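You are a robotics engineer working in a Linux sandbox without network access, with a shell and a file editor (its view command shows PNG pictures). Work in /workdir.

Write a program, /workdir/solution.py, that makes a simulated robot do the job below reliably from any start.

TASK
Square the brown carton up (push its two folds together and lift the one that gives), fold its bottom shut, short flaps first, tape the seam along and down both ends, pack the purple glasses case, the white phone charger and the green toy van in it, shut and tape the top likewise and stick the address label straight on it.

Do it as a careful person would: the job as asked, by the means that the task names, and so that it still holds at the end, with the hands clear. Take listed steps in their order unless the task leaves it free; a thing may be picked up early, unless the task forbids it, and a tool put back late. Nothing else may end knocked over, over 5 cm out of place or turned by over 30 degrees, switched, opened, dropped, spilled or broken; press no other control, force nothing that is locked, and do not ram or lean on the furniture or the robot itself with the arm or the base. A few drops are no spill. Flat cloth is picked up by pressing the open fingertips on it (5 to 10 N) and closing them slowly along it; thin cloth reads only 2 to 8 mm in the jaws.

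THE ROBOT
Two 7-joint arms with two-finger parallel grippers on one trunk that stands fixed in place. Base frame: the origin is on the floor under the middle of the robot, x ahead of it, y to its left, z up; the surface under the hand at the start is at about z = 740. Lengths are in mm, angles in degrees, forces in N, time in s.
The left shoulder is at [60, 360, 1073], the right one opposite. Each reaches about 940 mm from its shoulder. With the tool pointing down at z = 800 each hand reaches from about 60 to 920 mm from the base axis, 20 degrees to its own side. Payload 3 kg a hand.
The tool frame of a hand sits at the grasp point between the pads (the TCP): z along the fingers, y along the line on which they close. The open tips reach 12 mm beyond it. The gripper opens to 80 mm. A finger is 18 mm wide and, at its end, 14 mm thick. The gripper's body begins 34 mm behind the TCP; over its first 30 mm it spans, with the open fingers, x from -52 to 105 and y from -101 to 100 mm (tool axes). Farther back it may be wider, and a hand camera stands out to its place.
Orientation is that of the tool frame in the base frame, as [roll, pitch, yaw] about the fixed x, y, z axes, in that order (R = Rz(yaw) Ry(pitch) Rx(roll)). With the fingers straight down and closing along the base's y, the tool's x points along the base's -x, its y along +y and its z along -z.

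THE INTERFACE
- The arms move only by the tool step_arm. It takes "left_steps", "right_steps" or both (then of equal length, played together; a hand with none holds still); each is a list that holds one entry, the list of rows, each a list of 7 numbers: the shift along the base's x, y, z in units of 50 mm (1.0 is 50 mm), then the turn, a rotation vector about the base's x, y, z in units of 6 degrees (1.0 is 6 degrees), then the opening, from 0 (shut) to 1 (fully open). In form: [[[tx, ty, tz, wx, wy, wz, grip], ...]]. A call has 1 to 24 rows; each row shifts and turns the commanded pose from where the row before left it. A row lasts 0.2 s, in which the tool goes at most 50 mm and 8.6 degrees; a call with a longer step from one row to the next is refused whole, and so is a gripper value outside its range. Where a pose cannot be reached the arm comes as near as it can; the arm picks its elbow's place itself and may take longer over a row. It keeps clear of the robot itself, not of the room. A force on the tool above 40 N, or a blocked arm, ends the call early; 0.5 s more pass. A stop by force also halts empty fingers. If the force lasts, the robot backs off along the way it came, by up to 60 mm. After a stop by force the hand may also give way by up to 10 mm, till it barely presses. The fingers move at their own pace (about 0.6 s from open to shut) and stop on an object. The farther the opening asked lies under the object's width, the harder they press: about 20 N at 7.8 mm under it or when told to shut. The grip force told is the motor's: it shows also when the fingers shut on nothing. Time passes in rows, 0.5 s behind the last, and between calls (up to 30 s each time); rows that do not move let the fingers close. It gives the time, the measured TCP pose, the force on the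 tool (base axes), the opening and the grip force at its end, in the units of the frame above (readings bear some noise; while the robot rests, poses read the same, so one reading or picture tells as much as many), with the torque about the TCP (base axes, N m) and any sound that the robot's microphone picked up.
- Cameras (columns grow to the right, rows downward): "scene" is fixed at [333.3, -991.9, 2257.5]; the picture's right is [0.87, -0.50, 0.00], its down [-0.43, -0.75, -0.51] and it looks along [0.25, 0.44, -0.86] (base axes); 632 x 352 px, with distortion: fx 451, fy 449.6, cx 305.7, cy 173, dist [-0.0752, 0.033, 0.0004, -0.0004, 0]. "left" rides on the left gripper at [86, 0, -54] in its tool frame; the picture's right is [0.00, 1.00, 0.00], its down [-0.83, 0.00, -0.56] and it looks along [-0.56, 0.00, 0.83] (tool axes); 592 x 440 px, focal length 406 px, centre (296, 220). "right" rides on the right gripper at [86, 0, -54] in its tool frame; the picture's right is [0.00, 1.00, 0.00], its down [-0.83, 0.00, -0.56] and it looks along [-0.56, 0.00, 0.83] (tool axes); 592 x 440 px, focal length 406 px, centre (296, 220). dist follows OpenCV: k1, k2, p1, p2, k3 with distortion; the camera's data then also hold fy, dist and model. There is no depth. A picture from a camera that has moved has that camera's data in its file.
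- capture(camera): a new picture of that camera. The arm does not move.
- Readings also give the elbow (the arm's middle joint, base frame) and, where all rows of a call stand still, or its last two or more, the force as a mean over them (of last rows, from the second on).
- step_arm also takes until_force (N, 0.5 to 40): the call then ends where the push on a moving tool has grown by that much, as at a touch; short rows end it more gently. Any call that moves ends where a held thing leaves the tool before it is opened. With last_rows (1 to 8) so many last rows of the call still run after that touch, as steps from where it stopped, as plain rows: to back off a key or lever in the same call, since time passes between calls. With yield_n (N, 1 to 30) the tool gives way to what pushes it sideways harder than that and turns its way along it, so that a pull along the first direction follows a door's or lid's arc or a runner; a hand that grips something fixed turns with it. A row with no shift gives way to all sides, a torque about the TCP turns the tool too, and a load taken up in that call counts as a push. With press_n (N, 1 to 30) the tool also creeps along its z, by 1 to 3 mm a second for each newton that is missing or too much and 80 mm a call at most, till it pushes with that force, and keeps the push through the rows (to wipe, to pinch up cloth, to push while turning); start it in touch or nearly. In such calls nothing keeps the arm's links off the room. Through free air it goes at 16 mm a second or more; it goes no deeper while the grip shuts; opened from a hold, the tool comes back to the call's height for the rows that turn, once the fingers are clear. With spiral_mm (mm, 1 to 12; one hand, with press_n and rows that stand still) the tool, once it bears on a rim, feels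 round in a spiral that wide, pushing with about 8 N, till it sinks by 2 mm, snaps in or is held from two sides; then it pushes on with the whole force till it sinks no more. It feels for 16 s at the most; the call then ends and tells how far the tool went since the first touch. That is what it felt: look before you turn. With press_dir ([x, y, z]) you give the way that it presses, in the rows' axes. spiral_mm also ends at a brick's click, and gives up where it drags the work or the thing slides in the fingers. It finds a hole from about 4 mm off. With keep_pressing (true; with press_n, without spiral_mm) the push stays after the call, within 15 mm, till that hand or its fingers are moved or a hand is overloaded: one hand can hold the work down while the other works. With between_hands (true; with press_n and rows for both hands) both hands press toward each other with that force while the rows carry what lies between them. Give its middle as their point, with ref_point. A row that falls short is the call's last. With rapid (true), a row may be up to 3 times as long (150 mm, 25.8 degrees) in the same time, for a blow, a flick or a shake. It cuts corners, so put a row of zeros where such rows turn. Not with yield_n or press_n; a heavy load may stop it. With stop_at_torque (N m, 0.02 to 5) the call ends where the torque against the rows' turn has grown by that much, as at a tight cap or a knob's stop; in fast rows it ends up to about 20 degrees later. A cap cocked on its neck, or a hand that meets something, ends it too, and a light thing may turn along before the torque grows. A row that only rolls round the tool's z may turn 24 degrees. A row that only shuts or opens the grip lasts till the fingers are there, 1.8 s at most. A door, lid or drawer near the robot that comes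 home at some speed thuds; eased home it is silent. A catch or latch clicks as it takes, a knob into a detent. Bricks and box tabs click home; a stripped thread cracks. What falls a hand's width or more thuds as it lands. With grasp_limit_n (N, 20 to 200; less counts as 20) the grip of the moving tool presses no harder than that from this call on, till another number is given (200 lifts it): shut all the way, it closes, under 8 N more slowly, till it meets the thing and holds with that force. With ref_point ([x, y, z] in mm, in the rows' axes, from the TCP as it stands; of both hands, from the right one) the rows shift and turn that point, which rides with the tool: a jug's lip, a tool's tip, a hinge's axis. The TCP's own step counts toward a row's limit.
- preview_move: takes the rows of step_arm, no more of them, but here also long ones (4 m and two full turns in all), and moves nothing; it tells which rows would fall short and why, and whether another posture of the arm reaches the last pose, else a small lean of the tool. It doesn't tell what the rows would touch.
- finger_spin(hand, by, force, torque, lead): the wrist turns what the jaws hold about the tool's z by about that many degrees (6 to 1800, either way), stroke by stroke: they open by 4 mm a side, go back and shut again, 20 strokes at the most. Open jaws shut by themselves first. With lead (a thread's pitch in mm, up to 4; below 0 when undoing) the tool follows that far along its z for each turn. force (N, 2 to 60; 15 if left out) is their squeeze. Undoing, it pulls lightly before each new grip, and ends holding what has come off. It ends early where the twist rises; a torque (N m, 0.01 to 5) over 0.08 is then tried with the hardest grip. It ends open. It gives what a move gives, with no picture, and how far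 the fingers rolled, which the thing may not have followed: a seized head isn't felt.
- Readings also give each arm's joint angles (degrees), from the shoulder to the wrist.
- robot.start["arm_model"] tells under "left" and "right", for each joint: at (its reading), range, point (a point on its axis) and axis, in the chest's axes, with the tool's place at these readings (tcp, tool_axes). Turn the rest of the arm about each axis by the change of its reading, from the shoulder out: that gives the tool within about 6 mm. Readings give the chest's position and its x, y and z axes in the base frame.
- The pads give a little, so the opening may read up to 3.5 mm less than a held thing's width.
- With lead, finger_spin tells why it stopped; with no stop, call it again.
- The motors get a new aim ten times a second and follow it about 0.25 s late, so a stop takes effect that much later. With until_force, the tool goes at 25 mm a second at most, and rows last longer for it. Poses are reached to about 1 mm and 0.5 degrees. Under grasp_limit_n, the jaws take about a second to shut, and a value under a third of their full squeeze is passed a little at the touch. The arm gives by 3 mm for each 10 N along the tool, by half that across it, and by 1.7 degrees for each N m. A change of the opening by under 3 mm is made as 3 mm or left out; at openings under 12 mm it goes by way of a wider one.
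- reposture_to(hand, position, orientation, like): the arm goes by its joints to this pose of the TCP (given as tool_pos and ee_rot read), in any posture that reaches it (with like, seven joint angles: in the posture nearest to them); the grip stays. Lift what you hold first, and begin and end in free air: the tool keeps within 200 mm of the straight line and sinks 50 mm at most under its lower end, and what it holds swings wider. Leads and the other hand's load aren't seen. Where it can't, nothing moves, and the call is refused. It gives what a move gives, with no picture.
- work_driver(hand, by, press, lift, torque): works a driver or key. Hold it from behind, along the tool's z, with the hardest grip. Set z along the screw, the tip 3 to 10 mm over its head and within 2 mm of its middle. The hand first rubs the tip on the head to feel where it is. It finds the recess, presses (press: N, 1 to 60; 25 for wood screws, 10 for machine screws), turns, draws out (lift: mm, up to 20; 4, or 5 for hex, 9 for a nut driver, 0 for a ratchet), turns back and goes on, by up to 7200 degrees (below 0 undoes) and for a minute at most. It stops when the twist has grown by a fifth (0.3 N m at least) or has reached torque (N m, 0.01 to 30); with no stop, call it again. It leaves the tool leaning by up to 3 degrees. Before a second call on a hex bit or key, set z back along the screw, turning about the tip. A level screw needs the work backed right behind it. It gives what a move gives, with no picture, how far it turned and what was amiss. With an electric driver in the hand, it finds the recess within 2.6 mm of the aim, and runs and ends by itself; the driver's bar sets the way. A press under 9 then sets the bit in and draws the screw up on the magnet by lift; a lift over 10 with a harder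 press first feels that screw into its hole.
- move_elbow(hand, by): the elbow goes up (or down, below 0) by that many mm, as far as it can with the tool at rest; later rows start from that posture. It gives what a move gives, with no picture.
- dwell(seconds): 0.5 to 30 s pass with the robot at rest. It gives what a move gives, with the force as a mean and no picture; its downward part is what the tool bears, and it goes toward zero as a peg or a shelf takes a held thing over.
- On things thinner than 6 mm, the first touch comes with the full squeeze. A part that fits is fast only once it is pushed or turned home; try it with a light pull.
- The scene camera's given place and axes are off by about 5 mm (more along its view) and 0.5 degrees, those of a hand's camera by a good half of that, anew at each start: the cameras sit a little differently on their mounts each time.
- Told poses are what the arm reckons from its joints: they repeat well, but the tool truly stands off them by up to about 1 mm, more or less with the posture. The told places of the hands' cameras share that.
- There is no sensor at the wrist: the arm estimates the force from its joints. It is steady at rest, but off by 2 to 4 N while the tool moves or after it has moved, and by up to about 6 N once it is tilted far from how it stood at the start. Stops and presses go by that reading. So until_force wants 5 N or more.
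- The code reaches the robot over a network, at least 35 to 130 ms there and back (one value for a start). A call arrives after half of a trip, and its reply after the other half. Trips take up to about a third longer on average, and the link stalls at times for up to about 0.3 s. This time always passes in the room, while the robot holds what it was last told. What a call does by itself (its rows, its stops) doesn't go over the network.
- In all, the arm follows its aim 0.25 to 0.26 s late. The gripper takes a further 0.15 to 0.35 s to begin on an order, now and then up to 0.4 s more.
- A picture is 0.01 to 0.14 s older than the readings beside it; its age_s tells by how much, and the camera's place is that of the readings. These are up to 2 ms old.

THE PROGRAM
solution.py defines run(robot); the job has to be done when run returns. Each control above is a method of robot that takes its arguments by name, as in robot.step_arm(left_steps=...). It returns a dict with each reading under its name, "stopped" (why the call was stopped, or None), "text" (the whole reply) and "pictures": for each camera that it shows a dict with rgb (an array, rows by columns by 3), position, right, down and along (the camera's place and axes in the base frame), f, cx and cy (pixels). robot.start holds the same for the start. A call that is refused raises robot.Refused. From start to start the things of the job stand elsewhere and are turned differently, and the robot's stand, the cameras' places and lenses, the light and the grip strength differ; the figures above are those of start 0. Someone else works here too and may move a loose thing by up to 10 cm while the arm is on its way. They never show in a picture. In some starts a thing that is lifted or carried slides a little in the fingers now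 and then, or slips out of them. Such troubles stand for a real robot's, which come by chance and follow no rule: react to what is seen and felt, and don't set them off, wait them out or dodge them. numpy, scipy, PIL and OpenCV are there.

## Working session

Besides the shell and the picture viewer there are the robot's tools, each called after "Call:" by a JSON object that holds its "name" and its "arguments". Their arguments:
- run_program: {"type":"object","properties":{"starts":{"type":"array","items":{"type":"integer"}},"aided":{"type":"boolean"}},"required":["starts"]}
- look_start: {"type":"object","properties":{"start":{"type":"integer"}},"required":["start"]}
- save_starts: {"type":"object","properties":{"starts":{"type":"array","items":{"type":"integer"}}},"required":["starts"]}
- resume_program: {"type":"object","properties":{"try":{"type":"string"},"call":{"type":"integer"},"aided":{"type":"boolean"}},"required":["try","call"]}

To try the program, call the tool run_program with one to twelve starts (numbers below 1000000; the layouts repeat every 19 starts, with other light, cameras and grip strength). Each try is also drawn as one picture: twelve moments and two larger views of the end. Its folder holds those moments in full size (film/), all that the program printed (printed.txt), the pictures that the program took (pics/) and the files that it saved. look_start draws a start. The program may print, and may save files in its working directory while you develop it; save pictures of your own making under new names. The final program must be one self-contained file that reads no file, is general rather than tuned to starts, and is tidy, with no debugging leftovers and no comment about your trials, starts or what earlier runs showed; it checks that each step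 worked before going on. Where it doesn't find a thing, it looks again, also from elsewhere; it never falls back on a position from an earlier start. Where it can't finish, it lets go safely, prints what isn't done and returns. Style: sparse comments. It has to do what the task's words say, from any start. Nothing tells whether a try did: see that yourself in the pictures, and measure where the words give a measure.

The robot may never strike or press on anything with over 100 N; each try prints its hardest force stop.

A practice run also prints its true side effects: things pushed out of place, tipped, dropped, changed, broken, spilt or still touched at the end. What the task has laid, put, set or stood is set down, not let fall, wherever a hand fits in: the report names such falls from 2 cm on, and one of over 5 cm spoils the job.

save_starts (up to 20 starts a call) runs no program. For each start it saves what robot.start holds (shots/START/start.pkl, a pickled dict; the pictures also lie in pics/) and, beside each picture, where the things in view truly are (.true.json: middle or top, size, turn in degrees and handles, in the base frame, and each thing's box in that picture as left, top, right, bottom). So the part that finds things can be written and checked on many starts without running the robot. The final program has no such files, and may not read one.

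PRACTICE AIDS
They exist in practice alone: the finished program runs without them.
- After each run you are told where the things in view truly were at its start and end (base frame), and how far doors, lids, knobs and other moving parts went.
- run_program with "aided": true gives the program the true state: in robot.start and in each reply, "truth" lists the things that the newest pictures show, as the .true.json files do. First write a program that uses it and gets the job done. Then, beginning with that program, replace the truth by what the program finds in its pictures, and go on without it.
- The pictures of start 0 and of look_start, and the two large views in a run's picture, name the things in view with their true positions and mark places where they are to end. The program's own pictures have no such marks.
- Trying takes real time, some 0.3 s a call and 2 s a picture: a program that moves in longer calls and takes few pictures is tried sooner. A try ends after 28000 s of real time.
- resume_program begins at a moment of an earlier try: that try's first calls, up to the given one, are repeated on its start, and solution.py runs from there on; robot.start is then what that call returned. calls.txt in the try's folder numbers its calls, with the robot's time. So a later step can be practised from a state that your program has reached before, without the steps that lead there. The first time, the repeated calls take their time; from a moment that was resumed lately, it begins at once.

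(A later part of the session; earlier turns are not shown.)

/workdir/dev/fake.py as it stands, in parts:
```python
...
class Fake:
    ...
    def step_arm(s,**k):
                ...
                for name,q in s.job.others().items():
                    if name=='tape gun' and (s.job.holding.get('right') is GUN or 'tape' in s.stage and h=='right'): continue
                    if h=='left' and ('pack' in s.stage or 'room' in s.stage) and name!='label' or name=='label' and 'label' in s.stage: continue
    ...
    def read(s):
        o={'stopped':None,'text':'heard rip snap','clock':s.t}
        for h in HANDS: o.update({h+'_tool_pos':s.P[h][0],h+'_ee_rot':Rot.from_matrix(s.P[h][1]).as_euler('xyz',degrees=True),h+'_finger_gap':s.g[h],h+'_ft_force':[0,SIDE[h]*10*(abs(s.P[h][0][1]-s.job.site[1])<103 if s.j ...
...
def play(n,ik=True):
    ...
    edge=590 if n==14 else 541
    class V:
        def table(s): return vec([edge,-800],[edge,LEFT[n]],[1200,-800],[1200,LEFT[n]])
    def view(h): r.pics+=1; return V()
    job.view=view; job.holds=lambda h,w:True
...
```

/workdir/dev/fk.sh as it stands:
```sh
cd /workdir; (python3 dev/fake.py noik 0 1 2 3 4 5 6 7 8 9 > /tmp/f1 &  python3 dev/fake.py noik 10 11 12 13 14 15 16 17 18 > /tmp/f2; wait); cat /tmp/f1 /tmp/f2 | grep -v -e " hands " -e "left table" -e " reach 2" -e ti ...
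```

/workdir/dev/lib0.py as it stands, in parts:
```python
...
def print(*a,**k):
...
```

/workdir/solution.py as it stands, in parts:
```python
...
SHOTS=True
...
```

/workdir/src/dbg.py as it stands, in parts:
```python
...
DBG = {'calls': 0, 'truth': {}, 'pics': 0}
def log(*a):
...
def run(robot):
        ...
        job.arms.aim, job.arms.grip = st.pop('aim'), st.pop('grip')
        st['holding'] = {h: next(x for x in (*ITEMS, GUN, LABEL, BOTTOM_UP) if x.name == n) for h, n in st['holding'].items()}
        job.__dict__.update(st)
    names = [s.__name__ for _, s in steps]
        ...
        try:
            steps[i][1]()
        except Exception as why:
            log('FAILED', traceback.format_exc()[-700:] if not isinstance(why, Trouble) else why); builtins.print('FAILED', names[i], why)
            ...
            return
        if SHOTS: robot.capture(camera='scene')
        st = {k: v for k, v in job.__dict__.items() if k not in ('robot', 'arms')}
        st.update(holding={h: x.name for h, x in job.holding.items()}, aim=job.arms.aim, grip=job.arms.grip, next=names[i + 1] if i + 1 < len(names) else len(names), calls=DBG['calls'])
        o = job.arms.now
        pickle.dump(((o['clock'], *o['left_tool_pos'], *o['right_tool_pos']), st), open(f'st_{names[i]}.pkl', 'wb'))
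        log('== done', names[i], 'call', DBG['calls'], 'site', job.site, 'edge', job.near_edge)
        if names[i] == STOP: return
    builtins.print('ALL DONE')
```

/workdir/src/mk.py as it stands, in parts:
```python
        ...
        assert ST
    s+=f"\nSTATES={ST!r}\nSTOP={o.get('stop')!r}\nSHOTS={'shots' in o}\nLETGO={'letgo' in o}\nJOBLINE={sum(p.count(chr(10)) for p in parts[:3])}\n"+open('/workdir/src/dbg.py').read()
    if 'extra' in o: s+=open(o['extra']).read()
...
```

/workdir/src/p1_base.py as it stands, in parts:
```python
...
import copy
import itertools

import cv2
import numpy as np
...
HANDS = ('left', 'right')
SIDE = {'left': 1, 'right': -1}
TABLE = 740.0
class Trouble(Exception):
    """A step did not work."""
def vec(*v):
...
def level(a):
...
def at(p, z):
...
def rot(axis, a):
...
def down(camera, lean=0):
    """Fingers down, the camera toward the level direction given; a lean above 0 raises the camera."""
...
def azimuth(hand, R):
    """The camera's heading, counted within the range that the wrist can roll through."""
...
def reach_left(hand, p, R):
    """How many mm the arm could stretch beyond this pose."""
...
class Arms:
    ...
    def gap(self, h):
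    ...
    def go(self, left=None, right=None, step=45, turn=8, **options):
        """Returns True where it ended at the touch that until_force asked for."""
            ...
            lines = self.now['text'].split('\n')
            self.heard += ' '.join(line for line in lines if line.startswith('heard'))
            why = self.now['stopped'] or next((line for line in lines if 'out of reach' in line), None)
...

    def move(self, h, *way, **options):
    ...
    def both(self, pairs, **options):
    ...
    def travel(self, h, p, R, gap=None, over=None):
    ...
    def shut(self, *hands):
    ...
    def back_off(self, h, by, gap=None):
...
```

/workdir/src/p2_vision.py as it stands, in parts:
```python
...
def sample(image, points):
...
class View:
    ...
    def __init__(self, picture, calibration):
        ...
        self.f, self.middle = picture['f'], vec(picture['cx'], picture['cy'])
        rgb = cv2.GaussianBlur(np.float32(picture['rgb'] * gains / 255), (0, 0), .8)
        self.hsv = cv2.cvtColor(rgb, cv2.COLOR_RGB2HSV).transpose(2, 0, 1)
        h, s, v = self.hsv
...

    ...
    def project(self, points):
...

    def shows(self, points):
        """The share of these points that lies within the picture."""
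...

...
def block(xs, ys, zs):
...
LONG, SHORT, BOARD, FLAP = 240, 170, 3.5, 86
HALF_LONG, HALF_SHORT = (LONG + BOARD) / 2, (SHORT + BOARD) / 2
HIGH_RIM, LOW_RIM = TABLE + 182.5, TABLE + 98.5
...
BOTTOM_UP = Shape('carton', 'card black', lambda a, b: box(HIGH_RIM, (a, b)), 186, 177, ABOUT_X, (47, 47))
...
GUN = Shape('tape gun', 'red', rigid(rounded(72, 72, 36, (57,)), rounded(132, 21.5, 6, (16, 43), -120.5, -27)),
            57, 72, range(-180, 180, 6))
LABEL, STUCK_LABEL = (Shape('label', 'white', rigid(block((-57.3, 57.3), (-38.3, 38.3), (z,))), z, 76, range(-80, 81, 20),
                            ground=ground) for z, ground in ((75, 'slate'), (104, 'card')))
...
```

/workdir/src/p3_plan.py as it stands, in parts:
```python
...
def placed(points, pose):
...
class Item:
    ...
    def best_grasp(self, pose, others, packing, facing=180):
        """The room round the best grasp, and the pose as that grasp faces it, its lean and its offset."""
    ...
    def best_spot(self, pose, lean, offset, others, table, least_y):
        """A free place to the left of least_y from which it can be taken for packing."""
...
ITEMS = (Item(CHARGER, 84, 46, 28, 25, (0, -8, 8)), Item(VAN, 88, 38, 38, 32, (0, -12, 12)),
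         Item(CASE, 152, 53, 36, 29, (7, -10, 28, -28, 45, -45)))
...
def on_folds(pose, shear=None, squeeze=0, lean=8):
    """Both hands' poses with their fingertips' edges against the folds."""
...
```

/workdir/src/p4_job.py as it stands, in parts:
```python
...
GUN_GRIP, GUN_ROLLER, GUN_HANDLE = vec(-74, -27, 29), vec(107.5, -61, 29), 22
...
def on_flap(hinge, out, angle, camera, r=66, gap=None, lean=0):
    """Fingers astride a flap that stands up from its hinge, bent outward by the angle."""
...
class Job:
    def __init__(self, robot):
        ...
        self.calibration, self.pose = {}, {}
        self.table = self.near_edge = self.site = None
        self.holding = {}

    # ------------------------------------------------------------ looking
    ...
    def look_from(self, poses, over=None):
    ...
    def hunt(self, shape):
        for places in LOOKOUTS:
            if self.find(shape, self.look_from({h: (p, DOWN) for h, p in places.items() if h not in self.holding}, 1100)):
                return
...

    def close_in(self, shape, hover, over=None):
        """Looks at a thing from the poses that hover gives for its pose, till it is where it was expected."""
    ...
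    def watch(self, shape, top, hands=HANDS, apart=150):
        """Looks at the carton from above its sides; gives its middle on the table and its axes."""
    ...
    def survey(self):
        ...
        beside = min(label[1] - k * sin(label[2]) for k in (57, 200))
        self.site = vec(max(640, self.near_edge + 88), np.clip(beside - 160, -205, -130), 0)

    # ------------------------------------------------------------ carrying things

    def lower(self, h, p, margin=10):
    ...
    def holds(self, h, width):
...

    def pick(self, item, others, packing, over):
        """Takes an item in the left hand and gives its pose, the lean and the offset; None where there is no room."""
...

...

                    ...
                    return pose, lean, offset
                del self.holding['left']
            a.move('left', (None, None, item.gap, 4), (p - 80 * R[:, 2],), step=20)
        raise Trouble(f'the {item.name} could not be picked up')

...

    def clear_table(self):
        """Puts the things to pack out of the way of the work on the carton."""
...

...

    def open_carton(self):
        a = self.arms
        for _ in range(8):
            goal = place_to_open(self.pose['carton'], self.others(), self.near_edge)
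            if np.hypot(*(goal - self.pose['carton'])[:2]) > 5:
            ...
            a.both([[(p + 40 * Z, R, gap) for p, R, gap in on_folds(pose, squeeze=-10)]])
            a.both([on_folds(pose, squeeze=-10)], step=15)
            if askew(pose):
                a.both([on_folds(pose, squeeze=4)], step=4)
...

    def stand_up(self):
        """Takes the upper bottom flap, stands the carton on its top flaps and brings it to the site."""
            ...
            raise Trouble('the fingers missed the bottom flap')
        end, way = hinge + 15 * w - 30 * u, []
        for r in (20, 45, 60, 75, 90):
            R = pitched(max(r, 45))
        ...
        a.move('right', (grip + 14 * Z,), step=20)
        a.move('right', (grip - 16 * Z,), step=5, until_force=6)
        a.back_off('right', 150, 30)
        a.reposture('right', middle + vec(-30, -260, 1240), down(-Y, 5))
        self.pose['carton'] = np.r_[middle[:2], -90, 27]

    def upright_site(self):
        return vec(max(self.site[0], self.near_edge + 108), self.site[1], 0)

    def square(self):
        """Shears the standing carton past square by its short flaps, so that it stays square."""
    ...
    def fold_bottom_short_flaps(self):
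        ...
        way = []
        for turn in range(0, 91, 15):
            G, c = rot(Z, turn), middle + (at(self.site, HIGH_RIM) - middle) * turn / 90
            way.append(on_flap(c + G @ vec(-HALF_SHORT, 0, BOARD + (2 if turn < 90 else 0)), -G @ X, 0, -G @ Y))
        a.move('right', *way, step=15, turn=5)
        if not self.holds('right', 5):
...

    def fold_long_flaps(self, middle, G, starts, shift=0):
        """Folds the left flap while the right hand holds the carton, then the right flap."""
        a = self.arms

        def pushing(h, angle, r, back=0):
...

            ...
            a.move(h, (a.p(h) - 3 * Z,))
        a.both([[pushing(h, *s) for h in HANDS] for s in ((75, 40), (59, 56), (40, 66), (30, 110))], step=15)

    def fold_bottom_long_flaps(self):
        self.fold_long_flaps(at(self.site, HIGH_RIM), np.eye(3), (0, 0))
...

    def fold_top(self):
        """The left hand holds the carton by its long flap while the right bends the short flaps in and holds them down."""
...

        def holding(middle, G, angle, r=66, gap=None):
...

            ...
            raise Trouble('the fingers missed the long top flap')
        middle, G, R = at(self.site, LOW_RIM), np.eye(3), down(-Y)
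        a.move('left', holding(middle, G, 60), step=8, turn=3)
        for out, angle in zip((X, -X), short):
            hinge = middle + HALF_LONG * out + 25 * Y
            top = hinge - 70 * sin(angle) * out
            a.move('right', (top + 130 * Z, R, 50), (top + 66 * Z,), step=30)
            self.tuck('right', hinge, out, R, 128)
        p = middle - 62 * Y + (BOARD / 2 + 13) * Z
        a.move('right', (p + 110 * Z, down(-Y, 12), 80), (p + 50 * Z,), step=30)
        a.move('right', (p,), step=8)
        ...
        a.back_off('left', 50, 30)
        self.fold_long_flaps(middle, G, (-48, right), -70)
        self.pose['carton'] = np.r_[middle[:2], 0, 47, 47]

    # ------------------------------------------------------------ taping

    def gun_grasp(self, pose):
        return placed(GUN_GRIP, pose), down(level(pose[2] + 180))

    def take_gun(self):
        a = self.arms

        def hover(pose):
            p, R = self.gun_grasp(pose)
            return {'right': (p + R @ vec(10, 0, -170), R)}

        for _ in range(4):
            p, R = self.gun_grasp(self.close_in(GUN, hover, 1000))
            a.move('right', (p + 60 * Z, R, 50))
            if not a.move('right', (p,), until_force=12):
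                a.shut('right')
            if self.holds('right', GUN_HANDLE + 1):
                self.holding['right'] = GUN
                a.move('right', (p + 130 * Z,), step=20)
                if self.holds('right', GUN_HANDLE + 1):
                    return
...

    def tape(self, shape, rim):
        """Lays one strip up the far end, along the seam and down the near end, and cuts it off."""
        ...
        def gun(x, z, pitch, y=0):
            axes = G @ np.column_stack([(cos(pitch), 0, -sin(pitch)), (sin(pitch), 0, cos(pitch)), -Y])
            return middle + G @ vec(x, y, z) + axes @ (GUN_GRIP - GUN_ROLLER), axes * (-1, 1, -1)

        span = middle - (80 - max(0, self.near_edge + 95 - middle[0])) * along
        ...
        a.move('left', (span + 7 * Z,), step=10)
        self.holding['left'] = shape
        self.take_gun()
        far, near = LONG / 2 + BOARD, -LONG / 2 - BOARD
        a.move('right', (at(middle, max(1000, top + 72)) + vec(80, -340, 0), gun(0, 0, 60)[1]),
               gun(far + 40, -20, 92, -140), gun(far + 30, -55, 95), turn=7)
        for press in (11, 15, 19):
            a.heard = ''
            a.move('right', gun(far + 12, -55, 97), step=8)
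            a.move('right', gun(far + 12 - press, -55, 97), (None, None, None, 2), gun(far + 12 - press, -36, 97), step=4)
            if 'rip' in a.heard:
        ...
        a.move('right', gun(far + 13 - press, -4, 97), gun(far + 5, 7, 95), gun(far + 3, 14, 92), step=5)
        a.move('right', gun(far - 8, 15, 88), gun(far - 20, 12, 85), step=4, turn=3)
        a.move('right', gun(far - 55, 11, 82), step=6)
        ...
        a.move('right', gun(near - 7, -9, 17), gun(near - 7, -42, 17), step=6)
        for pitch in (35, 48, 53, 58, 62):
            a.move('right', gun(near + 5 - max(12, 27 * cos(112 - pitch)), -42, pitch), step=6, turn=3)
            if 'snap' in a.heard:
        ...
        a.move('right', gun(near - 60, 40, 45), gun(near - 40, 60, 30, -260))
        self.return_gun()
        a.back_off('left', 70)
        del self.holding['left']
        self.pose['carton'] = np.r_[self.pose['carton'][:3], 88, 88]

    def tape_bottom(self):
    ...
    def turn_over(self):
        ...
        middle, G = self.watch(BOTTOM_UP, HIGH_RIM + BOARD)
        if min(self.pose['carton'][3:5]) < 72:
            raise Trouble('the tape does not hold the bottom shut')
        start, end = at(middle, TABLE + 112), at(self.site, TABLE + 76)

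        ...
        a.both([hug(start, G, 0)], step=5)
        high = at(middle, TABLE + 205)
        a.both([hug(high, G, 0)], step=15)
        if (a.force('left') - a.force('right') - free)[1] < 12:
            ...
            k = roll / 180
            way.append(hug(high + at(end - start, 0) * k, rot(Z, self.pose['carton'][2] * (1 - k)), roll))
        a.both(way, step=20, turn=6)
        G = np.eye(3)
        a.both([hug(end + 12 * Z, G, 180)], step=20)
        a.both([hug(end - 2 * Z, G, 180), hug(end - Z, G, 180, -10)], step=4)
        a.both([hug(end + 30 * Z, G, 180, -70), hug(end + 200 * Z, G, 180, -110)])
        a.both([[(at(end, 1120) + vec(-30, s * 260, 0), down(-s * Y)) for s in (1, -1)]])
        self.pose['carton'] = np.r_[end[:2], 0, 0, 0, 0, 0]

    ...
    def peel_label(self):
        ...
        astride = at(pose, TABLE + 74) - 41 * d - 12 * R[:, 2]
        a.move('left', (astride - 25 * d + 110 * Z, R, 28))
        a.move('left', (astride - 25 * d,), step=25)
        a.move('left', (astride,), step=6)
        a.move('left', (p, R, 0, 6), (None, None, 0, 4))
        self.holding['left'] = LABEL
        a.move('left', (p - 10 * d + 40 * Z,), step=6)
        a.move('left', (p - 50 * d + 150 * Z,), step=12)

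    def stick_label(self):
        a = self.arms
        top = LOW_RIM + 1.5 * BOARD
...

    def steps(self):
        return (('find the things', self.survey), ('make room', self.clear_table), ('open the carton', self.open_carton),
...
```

View /workdir/pics/m.png

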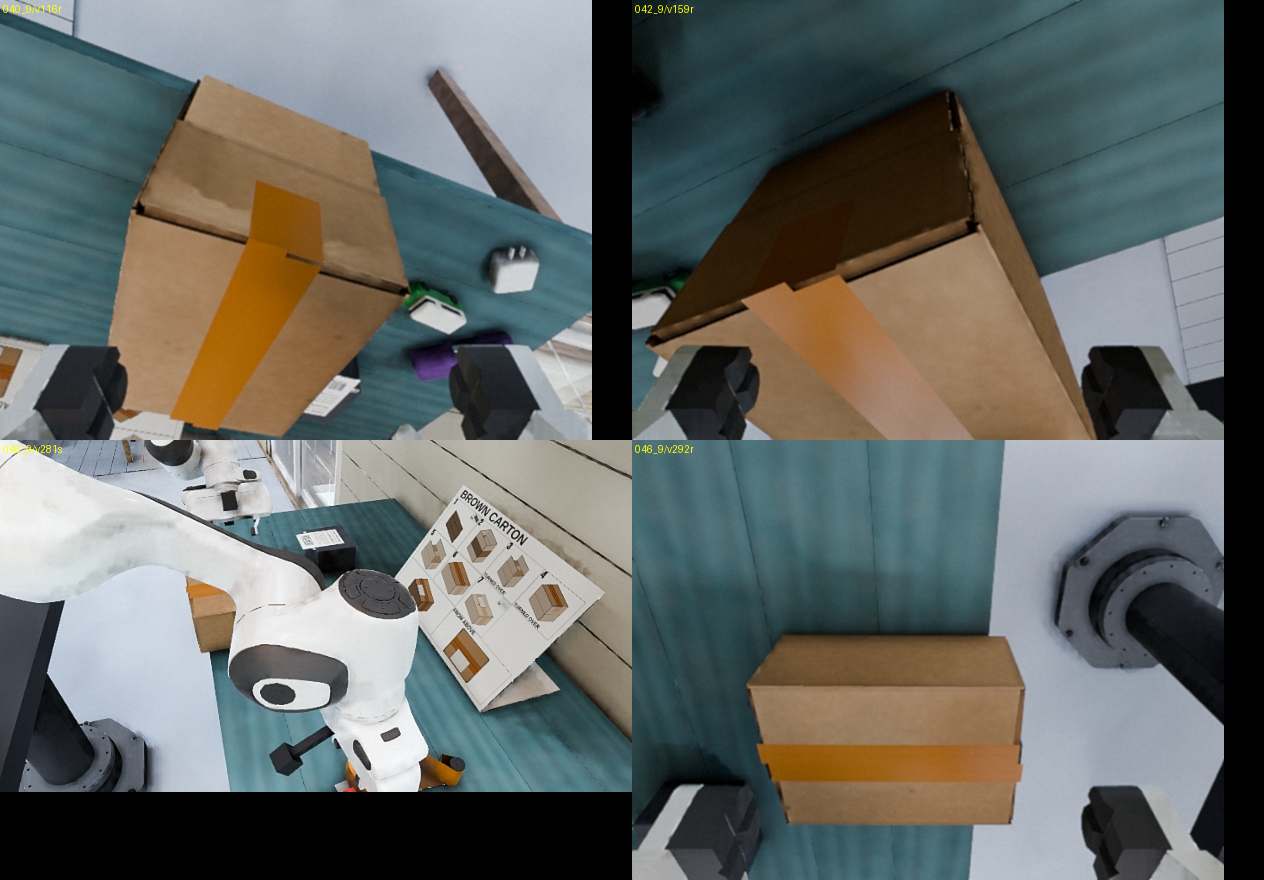

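View /workdir/runs/046_start9/film.png

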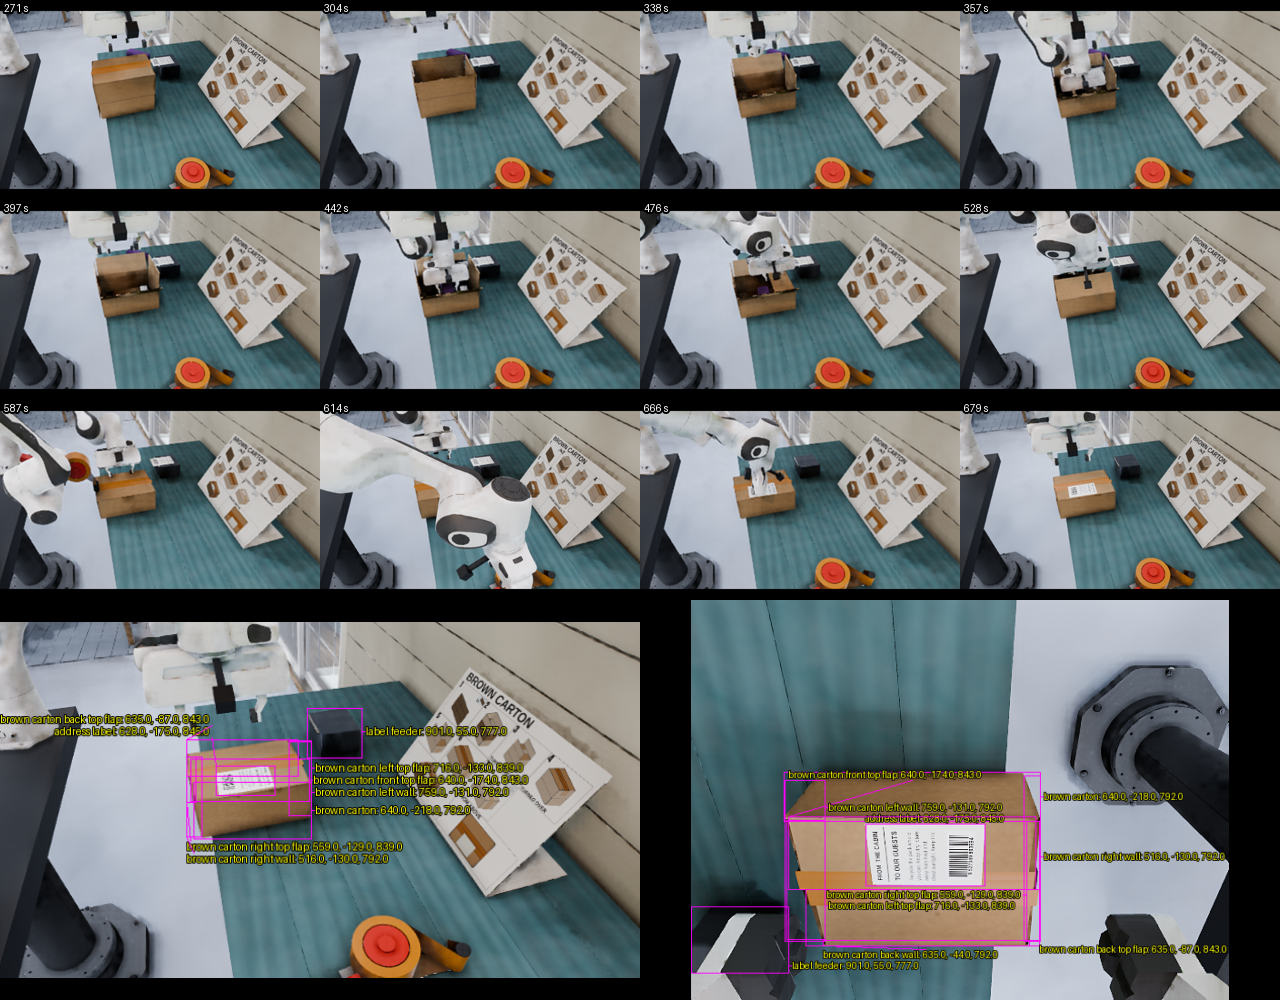

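```bash
cd /workdir && cp -r src /workdir/dev/src_046 && python3 - <<'EOF'
import re
p='/workdir/src/p4_job.py'; s=open(p).read()
def rep(a,b,n=1):
    global s
    assert s.count(a)==n,(s.count(a),a)
    s=s.replace(a,b)

rep("""        self.holding = {}
""","""        self.busy, self.loads, self.carriers = set(), {}, ()
""")
rep("for h, p in places.items() if h not in self.holding}","for h, p in places.items() if h not in self.busy}")

# carrying
rep(s[s.index("    def pick(self"):s.index("    def clear_table")],'''    def take(self, h, p, R, width, gap, lift):
        """Feels its way down to a grasp and lifts the thing; False, with the hand drawn back, where it isn't there."""
        a = self.arms
        if not a.move(h, (p,), until_force=12):
            a.shut(h)
        if self.holds(h, width):
            self.loads[h] = p, R, width, gap, lift
            self.busy.add(h)
            a.move(h, (p - lift * R[:, 2],), step=18)
            if self.holds(h, width):
                return True
        self.release(h, gap, max(0, (a.p(h) - p) @ R[:, 2] + lift) + 20)
        return False

    def put(self, h, p=None, R=None, over=None):
        """Sets the hand's load down at this grasp pose, or where it came from."""
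        *source, _, gap, lift = self.loads[h]
        p, R = source if p is None else (p, R)
        self.arms.travel(h, p - lift * R[:, 2], R, over=over)
        self.lower(h, p)
        self.release(h, gap, lift)

    def release(self, h, gap, by):
        self.arms.back_off(h, by, gap)
        self.loads.pop(h, None)
        self.busy.discard(h)

    def pick(self, item, others, packing, over):
        """Takes an item in the left hand and gives its pose, the lean and the offset; None where there is no room."""
        a = self.arms

        def plan(pose):
            return item.best_grasp(pose, others, packing, azimuth('left', a.R('left')))

        for _ in range(4):
            pose = self.close_in(item.shape, lambda q: {'left': item.hover(*plan(q)[1:3])}, over)
            room, pose, lean, offset = plan(pose)
            if room < (3 if packing else -2):
                return None
            p, R = item.grasp(pose, lean, offset)
            a.travel('left', p - 60 * R[:, 2], R, item.gap)
            if self.take('left', p, R, item.width, item.gap, 55):
                return pose, lean, offset
        raise Trouble(f'the {item.name} could not be picked up')

    def park(self, item, others, least_y, over):
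        grasp = self.pick(item, others, False, over)
        if grasp:
            spot = item.best_spot(*grasp, {**others, 'open carton': self.site}, self.table, least_y)
            self.put('left', *item.grasp(spot, *grasp[1:]), over)
            self.pose[item.name] = spot

''')

# opening
rep("""            a.both([on_folds(pose, squeeze=-10)], step=15)
            if askew""","""            if a.both([on_folds(pose, squeeze=-10)], until_force=13):
                continue
            if askew""")
rep("""    def open_carton(self):
        a = self.arms
        for _ in range(8):""","""    def open_carton(self):
        \"\"\"Pushes the folds together and lifts the right one, so that the carton stays a little open.\"\"\"
        a = self.arms
        for _ in range(8):""")
rep("""        end, way = hinge + 15 * w - 30 * u, []
""","""        end, way, self.carriers = hinge + 15 * w - 30 * u, [], ('right',)
""")
rep("""        a.move('right', (grip - 16 * Z,), step=5, until_force=6)
        a.back_off""","""        a.move('right', (grip - 16 * Z,), step=5, until_force=6)
        self.carriers = ()
        if not self.holds('right', 6.5):
            raise Trouble('the carton slipped out of the fingers')
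        a.back_off""")
rep("""    def upright_site(self):""","""    def erect(self):
        self.open_carton()
        self.stand_up()

    def upright_site(self):""")
rep(s[s.index("    def fold_bottom_long_flaps"):s.index("    def fold_top")],'''    def fold_bottom(self):
        self.square()
        self.fold_bottom_short_flaps()
        self.fold_long_flaps(at(self.site, HIGH_RIM), np.eye(3), (0, 0))
        self.pose['carton'] = np.r_[self.site[:2], 0, 47, 47]

''')

# gun
rep(s[s.index("    def gun_grasp"):s.index("    def tape(self")],'''    def take_gun(self):
        def grasp(pose):
            return placed(GUN_GRIP, pose), down(level(pose[2] + 180))

        def hover(pose):
            p, R = grasp(pose)
            return {'right': (p + R @ vec(10, 0, -170), R)}

        for _ in range(4):
            p, R = grasp(self.close_in(GUN, hover, 1000))
            self.arms.move('right', (p + 60 * Z, R, 50))
            if self.take('right', p, R, GUN_HANDLE + 1, 50, 130):
                return
        raise Trouble('the tape gun could not be picked up')

''')
rep("        self.holding['left'] = shape\n","        self.busy.add('left')\n")
rep(s[s.index("gun(far + 40, -20, 92, -140), gun(far + 30, -55, 95)"):s.index("        a.move('right', gun(far - 8, 15, 88)")],
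'''gun(far + 40, -20, 92, -140), gun(far + 30, -60, 95), turn=7)
        # The roller rises while it presses: the tape snaps if it rolls back.
        for press in (1, -3, -7):
            a.heard = ''
            a.move('right', gun(far + 15, -61, 97), step=8)
            a.move('right', gun(far + press, -52, 97), gun(far + press, -32, 97), step=4)
            if a.heard.endswith('rip'):
                break
            a.move('right', gun(far + 20, -32, 97), step=8)
        else:
            raise Trouble('the tape did not take')
        a.move('right', gun(far + 2 + press, -4, 97), gun(far + 5, 7, 95), gun(far + 3, 14, 92), step=5)
''')
rep("""        for pitch in (35, 48, 53, 58, 62):
""","""        a.heard = ''
        for pitch in (35, 48, 53, 58, 62):
""")
rep("""        self.return_gun()
        a.back_off('left', 70)
        del self.holding['left']
        self.pose['carton'] = np.r_[self.pose['carton'][:3], 88, 88]
""","""        self.put('right')
        self.release('left', 80, 70)
        self.pose['carton'] = np.r_[self.pose['carton'][:3], 88, 88]
        self.check_tails(middle, G)

    def check_tails(self, middle, G):
        \"\"\"Looks at both end walls for the tape, which is redder than the card beside it.\"\"\"
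        ends = {'left': -G @ X, 'right': G @ X}
        views = self.look_from({h: (middle + 150 * out + 90 * Z - 25 * SIDE[h] * out[0] * 0 * Y, down(out)) for h, out in ends.items()}, middle[2] + 90)
        for view, out in zip(views, ends.values()):
            wall = middle + (LONG / 2 + BOARD) * out
            tape, card = (view.redness(wall + block((0,), ys, (-14, -20, -26, -32)) @ G.T) for ys in ((-8, 0, 8), (-62, -50, 50, 62)))
            log('   tail', '%.2f %.2f' % (tape, card))
""".replace(" - 25 * SIDE[h] * out[0] * 0 * Y",""))

# turning over
rep("""        high = at(middle, TABLE + 205)
""","""        high, self.carriers = at(middle, TABLE + 205), HANDS
""")
rep("""hug(end - Z, G, 180, -10)], step=4)
""","""hug(end - Z, G, 180, -10)], step=4)
        self.carriers = ()
""")

# label
rep("""        a.move('left', (astride - 25 * d + 110 * Z, R, 28))
        a.move('left', (astride - 25 * d,), step=25)
        a.move('left', (astride,), step=6)
        a.move('left', (p, R, 0, 6), (None, None, 0, 4))
        self.holding['left'] = LABEL
""","""        a.move('left', (astride - 25 * d + 110 * Z, R, 28), (astride - 25 * d + 45 * Z,))
        if a.move('left', (astride - 25 * d,), (astride,), until_force=12):
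            raise Trouble('something is in the way to the label')
        a.move('left', (p, R, 0, 6), (None, None, 0, 4))
""")
rep("""        a.move('left', (p - 50 * d + 150 * Z,), step=12)
""","""        a.move('left', (p - 50 * d + 150 * Z,), step=12)
        self.view('left')
        self.busy.add('left')
""")
rep("""        del self.holding['left']
        a.move('right', pressing(46, -68, 25), step=15)""","""        self.busy.discard('left')
        a.move('right', pressing(46, -68, 25), step=15)""")
rep(s[s.index("    def steps(self)"):],'''    # ------------------------------------------------------------ the whole

    def steps(self):
        return (('find the things', self.survey), ('make room', self.clear_table), ('open the carton', self.erect),
                ('square it and fold its bottom shut', self.fold_bottom), ('tape the bottom', self.tape_bottom),
                ('turn the carton over', self.turn_over), ('spread its top flaps', self.spread_top),
                ('pack the charger', self.pack_charger), ('pack the van', self.pack_van), ('pack the case', self.pack_case),
                ('fold the top shut', self.fold_top), ('tape the top', self.tape_top),
                ('peel the label off', self.peel_label), ('stick the label on', self.stick_label))

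    def let_go(self):
        """Sets down what the hands hold, but for the label, and lifts them clear."""
        a = self.arms
        with suppress(Trouble):
            if self.carriers:
                a.go(**{h: [(a.p(h) - 150 * Z,)] for h in self.carriers}, until_force=7)
        self.carriers = ()
        for h in HANDS[::-1]:
            with suppress(Trouble):
                if h in self.loads and self.holds(h, self.loads[h][2]):
                    clear = at(a.p(h), max(a.p(h)[2], 1000) + 60)
                    a.move(h, (clear,), (clear + SIDE[h] * max(0, 260 - SIDE[h] * (clear - self.site)[1]) * Y,), step=25)
                    self.put(h, over=TABLE + 230)
            with suppress(Trouble):
                if h == 'left' and h in self.busy and a.gap(h) < 2:
                    a.back_off(h, 60)
                else:
                    self.release(h, min(80, a.gap(h) + 25), 60)
            with suppress(Trouble):
                a.move(h, (at(a.p(h), max(a.p(h)[2], 1080)),), step=30)

    def attempt(self, step):
        """Gives a step three tries; where all fail, tells what went wrong."""
        for _ in range(3):
            try:
                return step()
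            except Trouble as why:
                trouble = why
                self.let_go()
        return trouble


def run(robot):
    job = Job(robot)
    steps = job.steps()
    for i, (_, step) in enumerate(steps):
        trouble = job.attempt(step)
        if trouble:
            print(f'Stopped: {trouble}. Not done:', ', '.join(name for name, _ in steps[i:]))
            return
    print('The carton is packed, taped and labelled.')
''')
open(p,'w').write(s)

p='/workdir/src/p1_base.py'; s=open(p).read()
rep("import itertools\n","import itertools\nfrom contextlib import suppress\n")
rep("""            self.heard += ' '.join(line for line in lines if line.startswith('heard'))""","""            self.heard += ''.join(' ' + line.strip() for line in lines if line.startswith('heard'))""")
open(p,'w').write(s)

p='/workdir/src/p2_vision.py'; s=open(p).read()
rep("""        rgb = cv2.GaussianBlur(np.float32(picture['rgb'] * gains / 255), (0, 0), .8)
""","""        self.rgb = rgb = cv2.GaussianBlur(np.float32(picture['rgb'] * gains / 255), (0, 0), .8)
""")
rep("""    def shows(self, points):""","""    def redness(self, points):
        red, green, _ = sample(self.rgb, self.project(points)[None])[0].mean(0)
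        return np.log((red + .005) / (green + .005))

    def shows(self, points):""")
open(p,'w').write(s)

p='/workdir/src/dbg.py'; s=open(p).read()
rep("""        st['holding'] = {h: next(x for x in (*ITEMS, GUN, LABEL, BOTTOM_UP) if x.name == n) for h, n in st['holding'].items()}
""","""        st.pop('holding', None)
""")
rep(s[s.index("        try:\n            steps[i][1]()"):s.index("        if SHOTS")],'''        def step():
            try: return steps[i][1]()
            except Exception as why:
                log('FAILED', traceback.format_exc()[-700:] if not isinstance(why, Trouble) else why); builtins.print('FAILED', names[i], why)
                for c in ('scene', 'left', 'right'): robot.capture(camera=c)
                raise
        try:
            if job.attempt(step): return
        except Exception: return
''')
rep("st.update(holding={h: x.name for h, x in job.holding.items()}, aim","st.update(aim")
rep("""    builtins.print('ALL DONE')""","""    builtins.print('ALL DONE', round(job.arms.now['clock']))""")
rep("""        log('== done', names[i], 'call', DBG['calls'],""","""        log('== done', names[i], 'call', DBG['calls'], 'real', time.strftime('%H:%M:%S'),""")
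open(p,'w').write(s)
EOF
grep -n "holding" src/*.py; grep -h "heard" runs/046*/log.txt | head -3 | cat -A | cut -c100-
```

```text
src/dbg.py:57:        st.pop('holding', None)
src/p4_job.py:365:        def holding(middle, G, angle, r=66, gap=None):
src/p4_job.py:371:            a.travel('left', *holding(middle, G, -left, 125, 44), over=1040)
src/p4_job.py:372:            if not a.move('left', holding(middle, G, -left), until_force=12):
src/p4_job.py:380:        a.move('left', holding(middle, G, 60), step=8, turn=3)
src/p4_job.py:389:        a.move('left', holding(middle, G, 48), step=8, turn=4)
ip, snap, rip$
ip$
p$
```

```bash
cd /workdir && python3 - <<'EOF'
p='/workdir/src/p4_job.py'; s=open(p).read()
def rep(a,b,n=1):
    global s
    assert s.count(a)==n,(s.count(a),a)
    s=s.replace(a,b)
rep("""        self.check_tails(middle, G)
""","""        self.check_tails(middle, G)
        self.watch(shape, top)
        if min(self.pose['carton'][3:5]) < 72:
            raise Trouble('the tape does not hold the flaps shut')
""")
rep("""        views = self.look_from({h: (middle + 150 * out + 90 * Z, down(out)) for h, out in ends.items()}, middle[2] + 90)
""","""        views = self.look_from({h: (middle + 150 * out + 60 * SIDE[h] * Y + 90 * Z, down(out)) for h, out in ends.items()},
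                               middle[2] + 90)
""")
rep("""        if min(self.pose['carton'][3:5]) < 72:
            raise Trouble('the tape does not hold the bottom shut')
""","")
rep("""        if min(self.pose['carton'][3:5]) < 72:
            raise Trouble('the tape does not hold the top shut')
""","")
open(p,'w').write(s)
p='/workdir/dev/fake.py'; s=open(p).read()
rep("s.job.holding.get('right') is GUN or","'right' in s.job.loads or")
rep("'text':'heard rip snap'","'text':'heard snap rip'")
rep("""    class V:
""","""    class V:
        def redness(s,p): return 0
""")
rep("A=vec;","log=lambda *a:0\nA=vec;")
open(p,'w').write(s)
EOF
time python3 dev/fake.py 14 17 2>&1 | cut -c1-170
```

```text
layout 14
  parked {'glasses case': array([665., 351., 225.])}
  carton [ 694. -204.  -85.    2.] -> [ 699. -130.  -90.   27.] site [ 679. -130.    0.]
  times [2, 17, 47, 84, 89, 25, 18, 41, 63, 26, 73, 90, 17, 43] 636 calls 252 pics 47
   open the carton open_carton:204 left table 1 
   open the carton open_carton:212 left table 1 
   open the carton open_carton:212 right tape gun 6 [ 713. -421.  760.]
   open the carton open_carton:213 left table 1 
   open the carton open_carton:216 left table -2 
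   open the carton stand_up:235 right ik -120 [ 549. -283.  842.] q[ 60.  18. -52. 162.  -9. -33. -73.]
   open the carton stand_up:237 right ik -62 [ 561. -282.  802.] q[-113.  -44.  122.  147.  -29.  -33.  -33.]
   open the carton stand_up:238 right ik -34 [ 597. -279.  811.] q[-154.  -32.  164.  143.   -2.  -33.  -77.]
   open the carton stand_up:246 right ik -13 [ 601. -277.  868.] q[-154.  -24.  163.  147.   -1.  -33.  -80.]
   square it and fold its bottom shut tuck:300 left reach 2 [726. -73. 963.]
   square it and fold its bottom shut tuck:301 left reach 2 [724. -32. 887.]
   square it and fold its bottom shut tuck:302 left reach 2 [724. -32. 887.]
   square it and fold its bottom shut fold_long_flaps:351 hands 12 [679. -80. 958.] [ 679. -217.  992.]
   square it and fold its bottom shut fold_long_flaps:352 hands 17 [679. -85. 940.] [ 679. -217.  992.]
   square it and fold its bottom shut fold_long_flaps:343 hands 17 [679. -85. 940.] [ 679. -217.  992.]
   tape the bottom look_from:42 right reach 2 [ 830. -512. 1018.]
   tape the bottom take_gun:406 right reach 2 [ 845. -515.  829.]
   tape the bottom take:107 right reach 2 [ 839. -514.  769.]
   tape the bottom take:108 right reach 2 [ 839. -514.  769.]
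   tape the bottom take:112 right reach 2 [ 845. -515.  899.]
   tape the bottom tape:430 right reach 2 [ 749. -476.  975.]
   tape the bottom tape:435 right reach 2 [ 860. -134. 1043.]
   tape the bottom tape:436 right reach 2 [ 860. -132. 1046.]
   tape the bottom tape:442 right reach 2 [ 860. -130. 1100.]
   tape the bottom tape:444 hands 8 [ 606. -130.  935.] [ 756. -130. 1123.]
   tape the bottom tape:447 hands 8 [ 606. -130.  965.] [ 756. -130. 1123.]
   tape the bottom put:122 right reach 2 [ 845. -515.  899.]
   tape the bottom lower:98 right reach 2 [ 841. -514.  779.]
   tape the bottom lower:99 right reach 2 [ 838. -514.  761.]
   tape the bottom release:127 right reach 2 [ 838. -514.  761.]
   pack the charger pack:572 left reach 2 [673.  10. 984.]
   pack the charger release:127 left table -0 
   pack the van look_from:42 left reach 2 [761. 310. 984.]
   fold the top shut look_from:42 left reach 2 [ 626.  -32. 1090.]
   fold the top shut fold_long_flaps:351 hands 28 [609. -80. 874.] [ 679. -192.  853.]
   tape the top look_from:42 right reach 2 [ 833. -516. 1000.]
   tape the top take_gun:406 right reach 2 [ 845. -515.  829.]
   tape the top take:107 right reach 2 [ 839. -514.  769.]
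   tape the top take:108 right reach 2 [ 839. -514.  769.]
   tape the top take:112 right reach 2 [ 845. -515.  899.]
   tape the top tape:430 right reach 2 [ 848. -274. 1004.]
   tape the top tape:435 right reach 2 [ 853. -136.  959.]
   tape the top tape:436 right reach 2 [ 854. -132.  968.]
   tape the top tape:442 right reach 2 [ 859. -131. 1016.]
   tape the top tape:444 hands 8 [ 606. -130.  851.] [ 756. -130. 1039.]
   tape the top tape:447 hands 8 [ 606. -130.  881.] [ 756. -130. 1039.]
   tape the top put:122 right reach 2 [ 845. -515.  899.]
   tape the top lower:98 right reach 2 [ 841. -514.  779.]
   tape the top lower:99 right reach 2 [ 838. -514.  761.]
   tape the top release:127 right reach 2 [ 838. -514.  761.]
   peel the label off look_from:42 left reach 2 [843. 221. 955.]
   stick the label on stick_label:650 hands 26 [ 625. -173.  872.] [ 707. -241.  866.]
   stick the label on stick_label:651 hands 19 [ 625. -173.  872.] [ 707. -241.  853.]
   stick the label on stick_label:652 hands 19 [ 625. -173.  872.] [ 707. -241.  853.]
   stick the label on look_from:42 left ik -209 [ 636.  -23. 1084.] q[ 160.  -38. -112.   82.  -38.   80.  -33.]
layout 17
  parked {'toy van': array([665., 215., 180.]), 'charger': array([800., 215., 180.])}
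  carton [ 735. -370.  -90.    2.] -> [ 650. -205.  -90.   27.] site [ 640. -205.    0.]
  times [3, 42, 57, 85, 90, 25, 18, 40, 34, 36, 73, 90, 18, 43] 652 calls 258 pics 47
   open the carton open_carton:204 left table 1 
   open the carton open_carton:212 left table 1 
   open the carton open_carton:213 left table 1 
   open the carton open_carton:216 left table -2 
   open the carton stand_up:235 right ik -118 [ 536. -417.  802.] q[-108.  -33.  104.  160.  -35.  -29.  -40.]
   open the carton stand_up:237 right ik -119 [ 545. -417.  802.] q[-108.  -33.  104.  160.  -34.  -29.  -41.]
   open the carton stand_up:238 right ik -68 [ 582. -417.  811.] q[-161.  -29.  149.  144.  -29.  -27.  -62.]
   open the carton stand_up:246 right ik -154 [ 650. -387. 1022.] q[-147.  -24.  132.  111. -142.  -31.   52.]
   open the carton stand_up:249 right ik -210 [ 692. -270. 1020.] q[-147.  -27.  132.  105. -142.  -31.   52.]
   open the carton stand_up:250 right ik -208 [ 692. -270. 1006.] q[-147.  -28.  132.  105. -142.  -31.   52.]
   open the carton stand_up:251 right ik -207 [ 692. -270. 1001.] q[-147.  -28.  132.  105. -142.  -31.   52.]
   open the carton stand_up:255 right ik -242 [ 692. -270. 1126.] q[-147.  -20.  132.  104. -142.  -31.   52.]
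   square it and fold its bottom shut tuck:300 left reach 2 [ 673. -145.  963.]
   square it and fold its bottom shut tuck:301 left reach 2 [ 670. -103.  887.]
   square it and fold its bottom shut tuck:302 left reach 2 [ 678. -137.  974.]
   square it and fold its bottom shut fold_long_flaps:351 hands 12 [ 640. -155.  958.] [ 640. -292.  992.]
   square it and fold its bottom shut fold_long_flaps:352 hands 17 [ 640. -160.  940.] [ 640. -292.  992.]
   square it and fold its bottom shut fold_long_flaps:343 hands 17 [ 640. -160.  940.] [ 640. -292.  992.]
   tape the bottom tape:430 right reach 2 [ 694. -570.  981.]
   tape the bottom tape:444 hands 12 [ 560. -205.  935.] [ 717. -205. 1123.]
   tape the bottom tape:447 hands 12 [ 560. -205.  965.] [ 717. -205. 1123.]
   pack the charger pack:572 left reach 2 [676.  20. 984.]
   pack the charger release:127 left table -0 
   pack the case look_from:42 left reach 2 [ 627.  -65. 1003.]
   pack the case pack:572 left reach 2 [642. -29. 984.]
   fold the top shut look_from:42 left reach 2 [ 583.  -97. 1090.]
   fold the top shut fold_long_flaps:351 hands 28 [ 570. -155.  874.] [ 640. -267.  853.]
   tape the top tape:430 right reach 2 [ 694. -570.  981.]
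   tape the top tape:444 hands 12 [ 560. -205.  851.] [ 717. -205. 1039.]
   tape the top tape:447 hands 12 [ 560. -205.  881.] [ 717. -205. 1039.]
   peel the label off look_from:42 left reach 2 [743. -41. 966.]
   peel the label off peel_label:626 left reach 2 [754. -37. 953.]
   stick the label on stick_label:650 hands 26 [ 586. -248.  872.] [ 668. -316.  866.]
   stick the label on stick_label:651 hands 19 [ 586. -248.  872.] [ 668. -316.  853.]
   stick the label on stick_label:652 hands 19 [ 586. -248.  872.] [ 668. -316.  853.]
real	0m25.351s
user	0m25.078s
sys	0m0.168s
```

```bash
cd /workdir && python3 - <<'EOF'
p='/workdir/src/p4_job.py'; s=open(p).read()
def rep(a,b,n=1):
    global s
    assert s.count(a)==n,(s.count(a),a)
    s=s.replace(a,b)
rep("self.table = self.near_edge = self.site = None","self.table = self.near_edge = self.site = self.seam = None")
rep("""np.clip(beside - 160, -205, -130), 0)
""","""np.clip(beside - 160, -205, -130), 0)
        # At a distant site the tape gun reaches the far end only if the seam is turned toward its arm.
        self.seam = max(-18, .3 * (640 - self.site[0]))
""")
rep("{**others, 'open carton': self.site}","{**others, 'open carton': at(self.site, self.seam)}")
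rep("""        for turn in range(0, 91, 15):
            G, c = rot(Z, turn), middle + (at(self.site, HIGH_RIM) - middle) * turn / 90
            way.append(on_flap(c + G @ vec(-HALF_SHORT, 0, BOARD + (2 if turn < 90 else 0)), -G @ X, 0, -G @ Y))
""","""        for k in np.linspace(0, 1, 7):
            G, c = rot(Z, k * (90 + self.seam)), middle + k * (at(self.site, HIGH_RIM) - middle)
            way.append(on_flap(c + G @ vec(-HALF_SHORT, 0, BOARD + (2 if k < 1 else 0)), -G @ X, 0, -G @ Y))
""")
rep("""        self.fold_long_flaps(at(self.site, HIGH_RIM), np.eye(3), (0, 0))
        self.pose['carton'] = np.r_[self.site[:2], 0, 47, 47]
""","""        self.fold_long_flaps(HIGH_RIM, (0, 0))
""")
rep("""    def fold_long_flaps(self, middle, G, starts, shift=0):
        \"\"\"Folds the left flap while the right hand holds the carton, then the right flap.\"\"\"
        a = self.arms
""","""    def fold_long_flaps(self, rim, starts, shift=0):
        \"\"\"Folds the left flap while the right hand holds the carton at the site, then the right flap.\"\"\"
        a, middle, G = self.arms, at(self.site, rim), rot(Z, self.seam)
""")
rep("""(40, 66), (30, 110))], step=15)
""","""(40, 66), (30, 110))], step=15)
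        self.pose['carton'] = np.r_[self.site[:2], self.seam, 47, 47]
""")
rep("""        middle, G, R = at(self.site, LOW_RIM), np.eye(3), down(-Y)
        a.move('left', holding(middle, G, 60), step=8, turn=3)
        for out, angle in zip((X, -X), short):
            hinge = middle + HALF_LONG * out + 25 * Y
""","""        middle, G = at(self.site, LOW_RIM), rot(Z, self.seam)
        along, across, R = G @ X, G @ Y, down(-G @ Y)
        a.move('left', holding(middle, G, 60), step=8, turn=3)
        for out, angle in zip((along, -along), short):
            hinge = middle + HALF_LONG * out + 25 * across
""")
rep("""        p = middle - 62 * Y + (BOARD / 2 + 13) * Z
        a.move('right', (p + 110 * Z, down(-Y, 12), 80)""","""        p = middle - 62 * across + (BOARD / 2 + 13) * Z
        a.move('right', (p + 110 * Z, down(-across, 12), 80)""")
rep("""        self.fold_long_flaps(middle, G, (-48, right), -70)
        self.pose['carton'] = np.r_[middle[:2], 0, 47, 47]
""","""        self.fold_long_flaps(LOW_RIM, (-48, right), -70)
""")
rep("rot(Z, self.pose['carton'][2] * (1 - k)), roll))","rot(Z, self.pose['carton'][2] * (1 - k) + self.seam * k), roll))")
rep("""        G = np.eye(3)
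        a.both([hug(end + 12""","""        G = rot(Z, self.seam)
        a.both([hug(end + 12""")
rep("self.pose['carton'] = np.r_[end[:2], 0, 0, 0, 0, 0]","self.pose['carton'] = np.r_[end[:2], self.seam, 0, 0, 0, 0]")
rep(s[s.index("    def take_gun"):s.index("    def tape(self")],'''    def take_gun(self):
        """Gives the hand's place, from the roller, and its orientation, both in the gun's axes."""
        def grasp(pose):
            p, back = placed(GUN_GRIP, pose), level(pose[2] + 180)
            R = down(back, 0 if reach_left('right', p, down(back)) > 4 else -10)
            return next((q for q in p + np.arange(0, 50, 3)[:, None] * back if reach_left('right', q, R) > 3), p), R

        def hover(pose):
            p, R = grasp(pose)
            return {'right': (p + R @ vec(10, 0, -170), R)}

        for _ in range(4):
            pose = self.close_in(GUN, hover, 1000)
            p, R = grasp(pose)
            self.arms.move('right', (p - 60 * R[:, 2], R, 50))
            if self.take('right', p, R, GUN_HANDLE + 1, 50, 130):
                G = rot(Z, -pose[2])
                return G @ (p - placed(GUN_ROLLER, pose)), G @ R
        raise Trouble('the tape gun could not be picked up')

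''')
rep("""            return middle + G @ vec(x, y, z) + axes @ (GUN_GRIP - GUN_ROLLER), axes * (-1, 1, -1)
""","""            return middle + G @ vec(x, y, z) + axes @ hold[0], axes @ hold[1]
""")
rep("        self.take_gun()\n","        hold = self.take_gun()\n")
open(p,'w').write(s)
EOF
time python3 dev/fake.py noik 14 2>&1 | cut -c1-170; bash dev/fk.sh | grep -v -e parked -e "carton \[" | head -60
```

```text
layout 14
  parked {'glasses case': array([665., 351., 225.])}
  carton [ 694. -204.  -85.    2.] -> [ 699. -130.  -90.   27.] site [ 679. -130.    0.]
  times [2, 17, 47, 84, 89, 25, 18, 41, 63, 26, 72, 89, 17, 42] 633 calls 251 pics 47
   open the carton open_carton:206 left table 1 
   open the carton open_carton:214 left table 1 
   open the carton open_carton:214 right tape gun 6 [ 713. -421.  760.]
   open the carton open_carton:215 left table 1 
   open the carton open_carton:218 left table -2 
   square it and fold its bottom shut tuck:302 left reach 2 [726. -73. 963.]
   square it and fold its bottom shut tuck:303 left reach 2 [724. -32. 887.]
   square it and fold its bottom shut tuck:304 left reach 2 [724. -32. 887.]
   square it and fold its bottom shut fold_long_flaps:353 hands 12 [689. -81. 958.] [ 661. -215.  992.]
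   square it and fold its bottom shut fold_long_flaps:354 hands 17 [688. -86. 940.] [ 661. -215.  992.]
   square it and fold its bottom shut fold_long_flaps:345 hands 17 [688. -86. 940.] [ 661. -215.  992.]
   tape the bottom tape:451 hands 5 [ 608. -115.  935.] [ 754. -146. 1123.]
   tape the bottom tape:454 hands 5 [ 608. -115.  965.] [ 754. -146. 1123.]
   pack the charger pack:579 left reach 2 [668.  -2. 984.]
   pack the charger release:129 left table -0 
   pack the van look_from:42 left reach 2 [761. 310. 984.]
   fold the top shut look_from:42 left reach 2 [ 621.  -29. 1090.]
   fold the top shut fold_long_flaps:353 hands 28 [621. -67. 874.] [ 666. -191.  853.]
   tape the top tape:451 hands 5 [ 608. -115.  851.] [ 754. -146. 1039.]
   tape the top tape:454 hands 5 [ 608. -115.  881.] [ 754. -146. 1039.]
   peel the label off look_from:42 left reach 2 [843. 221. 955.]
   stick the label on stick_label:657 hands 26 [ 617. -161.  872.] [ 684. -244.  866.]
   stick the label on stick_label:658 hands 19 [ 617. -161.  872.] [ 684. -244.  853.]
   stick the label on stick_label:659 hands 19 [ 617. -161.  872.] [ 684. -244.  853.]
layout 0
   make room take:109 left label 5 [763.  77. 769.]
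   make room take:110 left label 5 [763.  77. 769.]
   make room take:114 left label 3 [762.  79. 782.]
layout 1
layout 2
   make room take:109 left label 2 [779. 201. 769.]
   make room take:110 left label 2 [779. 201. 769.]
layout 3
   pack the van take:109 left label -1 [817. 189. 772.]
   pack the van take:110 left label -1 [817. 189. 772.]
layout 4
layout 5
layout 6
   pack the van take:109 left label 5 [777.  71. 772.]
   pack the van take:110 left label 5 [777.  71. 772.]
   pack the van take:114 left label 3 [777.  71. 786.]
layout 7
layout 8
layout 9
layout 10
layout 11
layout 12
layout 13
   turn the carton over turn_over:528 left label 0 [640. -18. 818.]
layout 14
   open the carton open_carton:214 right tape gun 6 [ 713. -421.  760.]
layout 15
layout 16
   pack the van take:114 left label 5 [733. 132. 797.]
layout 17
layout 18
real	0m6.165s
user	0m6.081s
sys	0m0.124s
```

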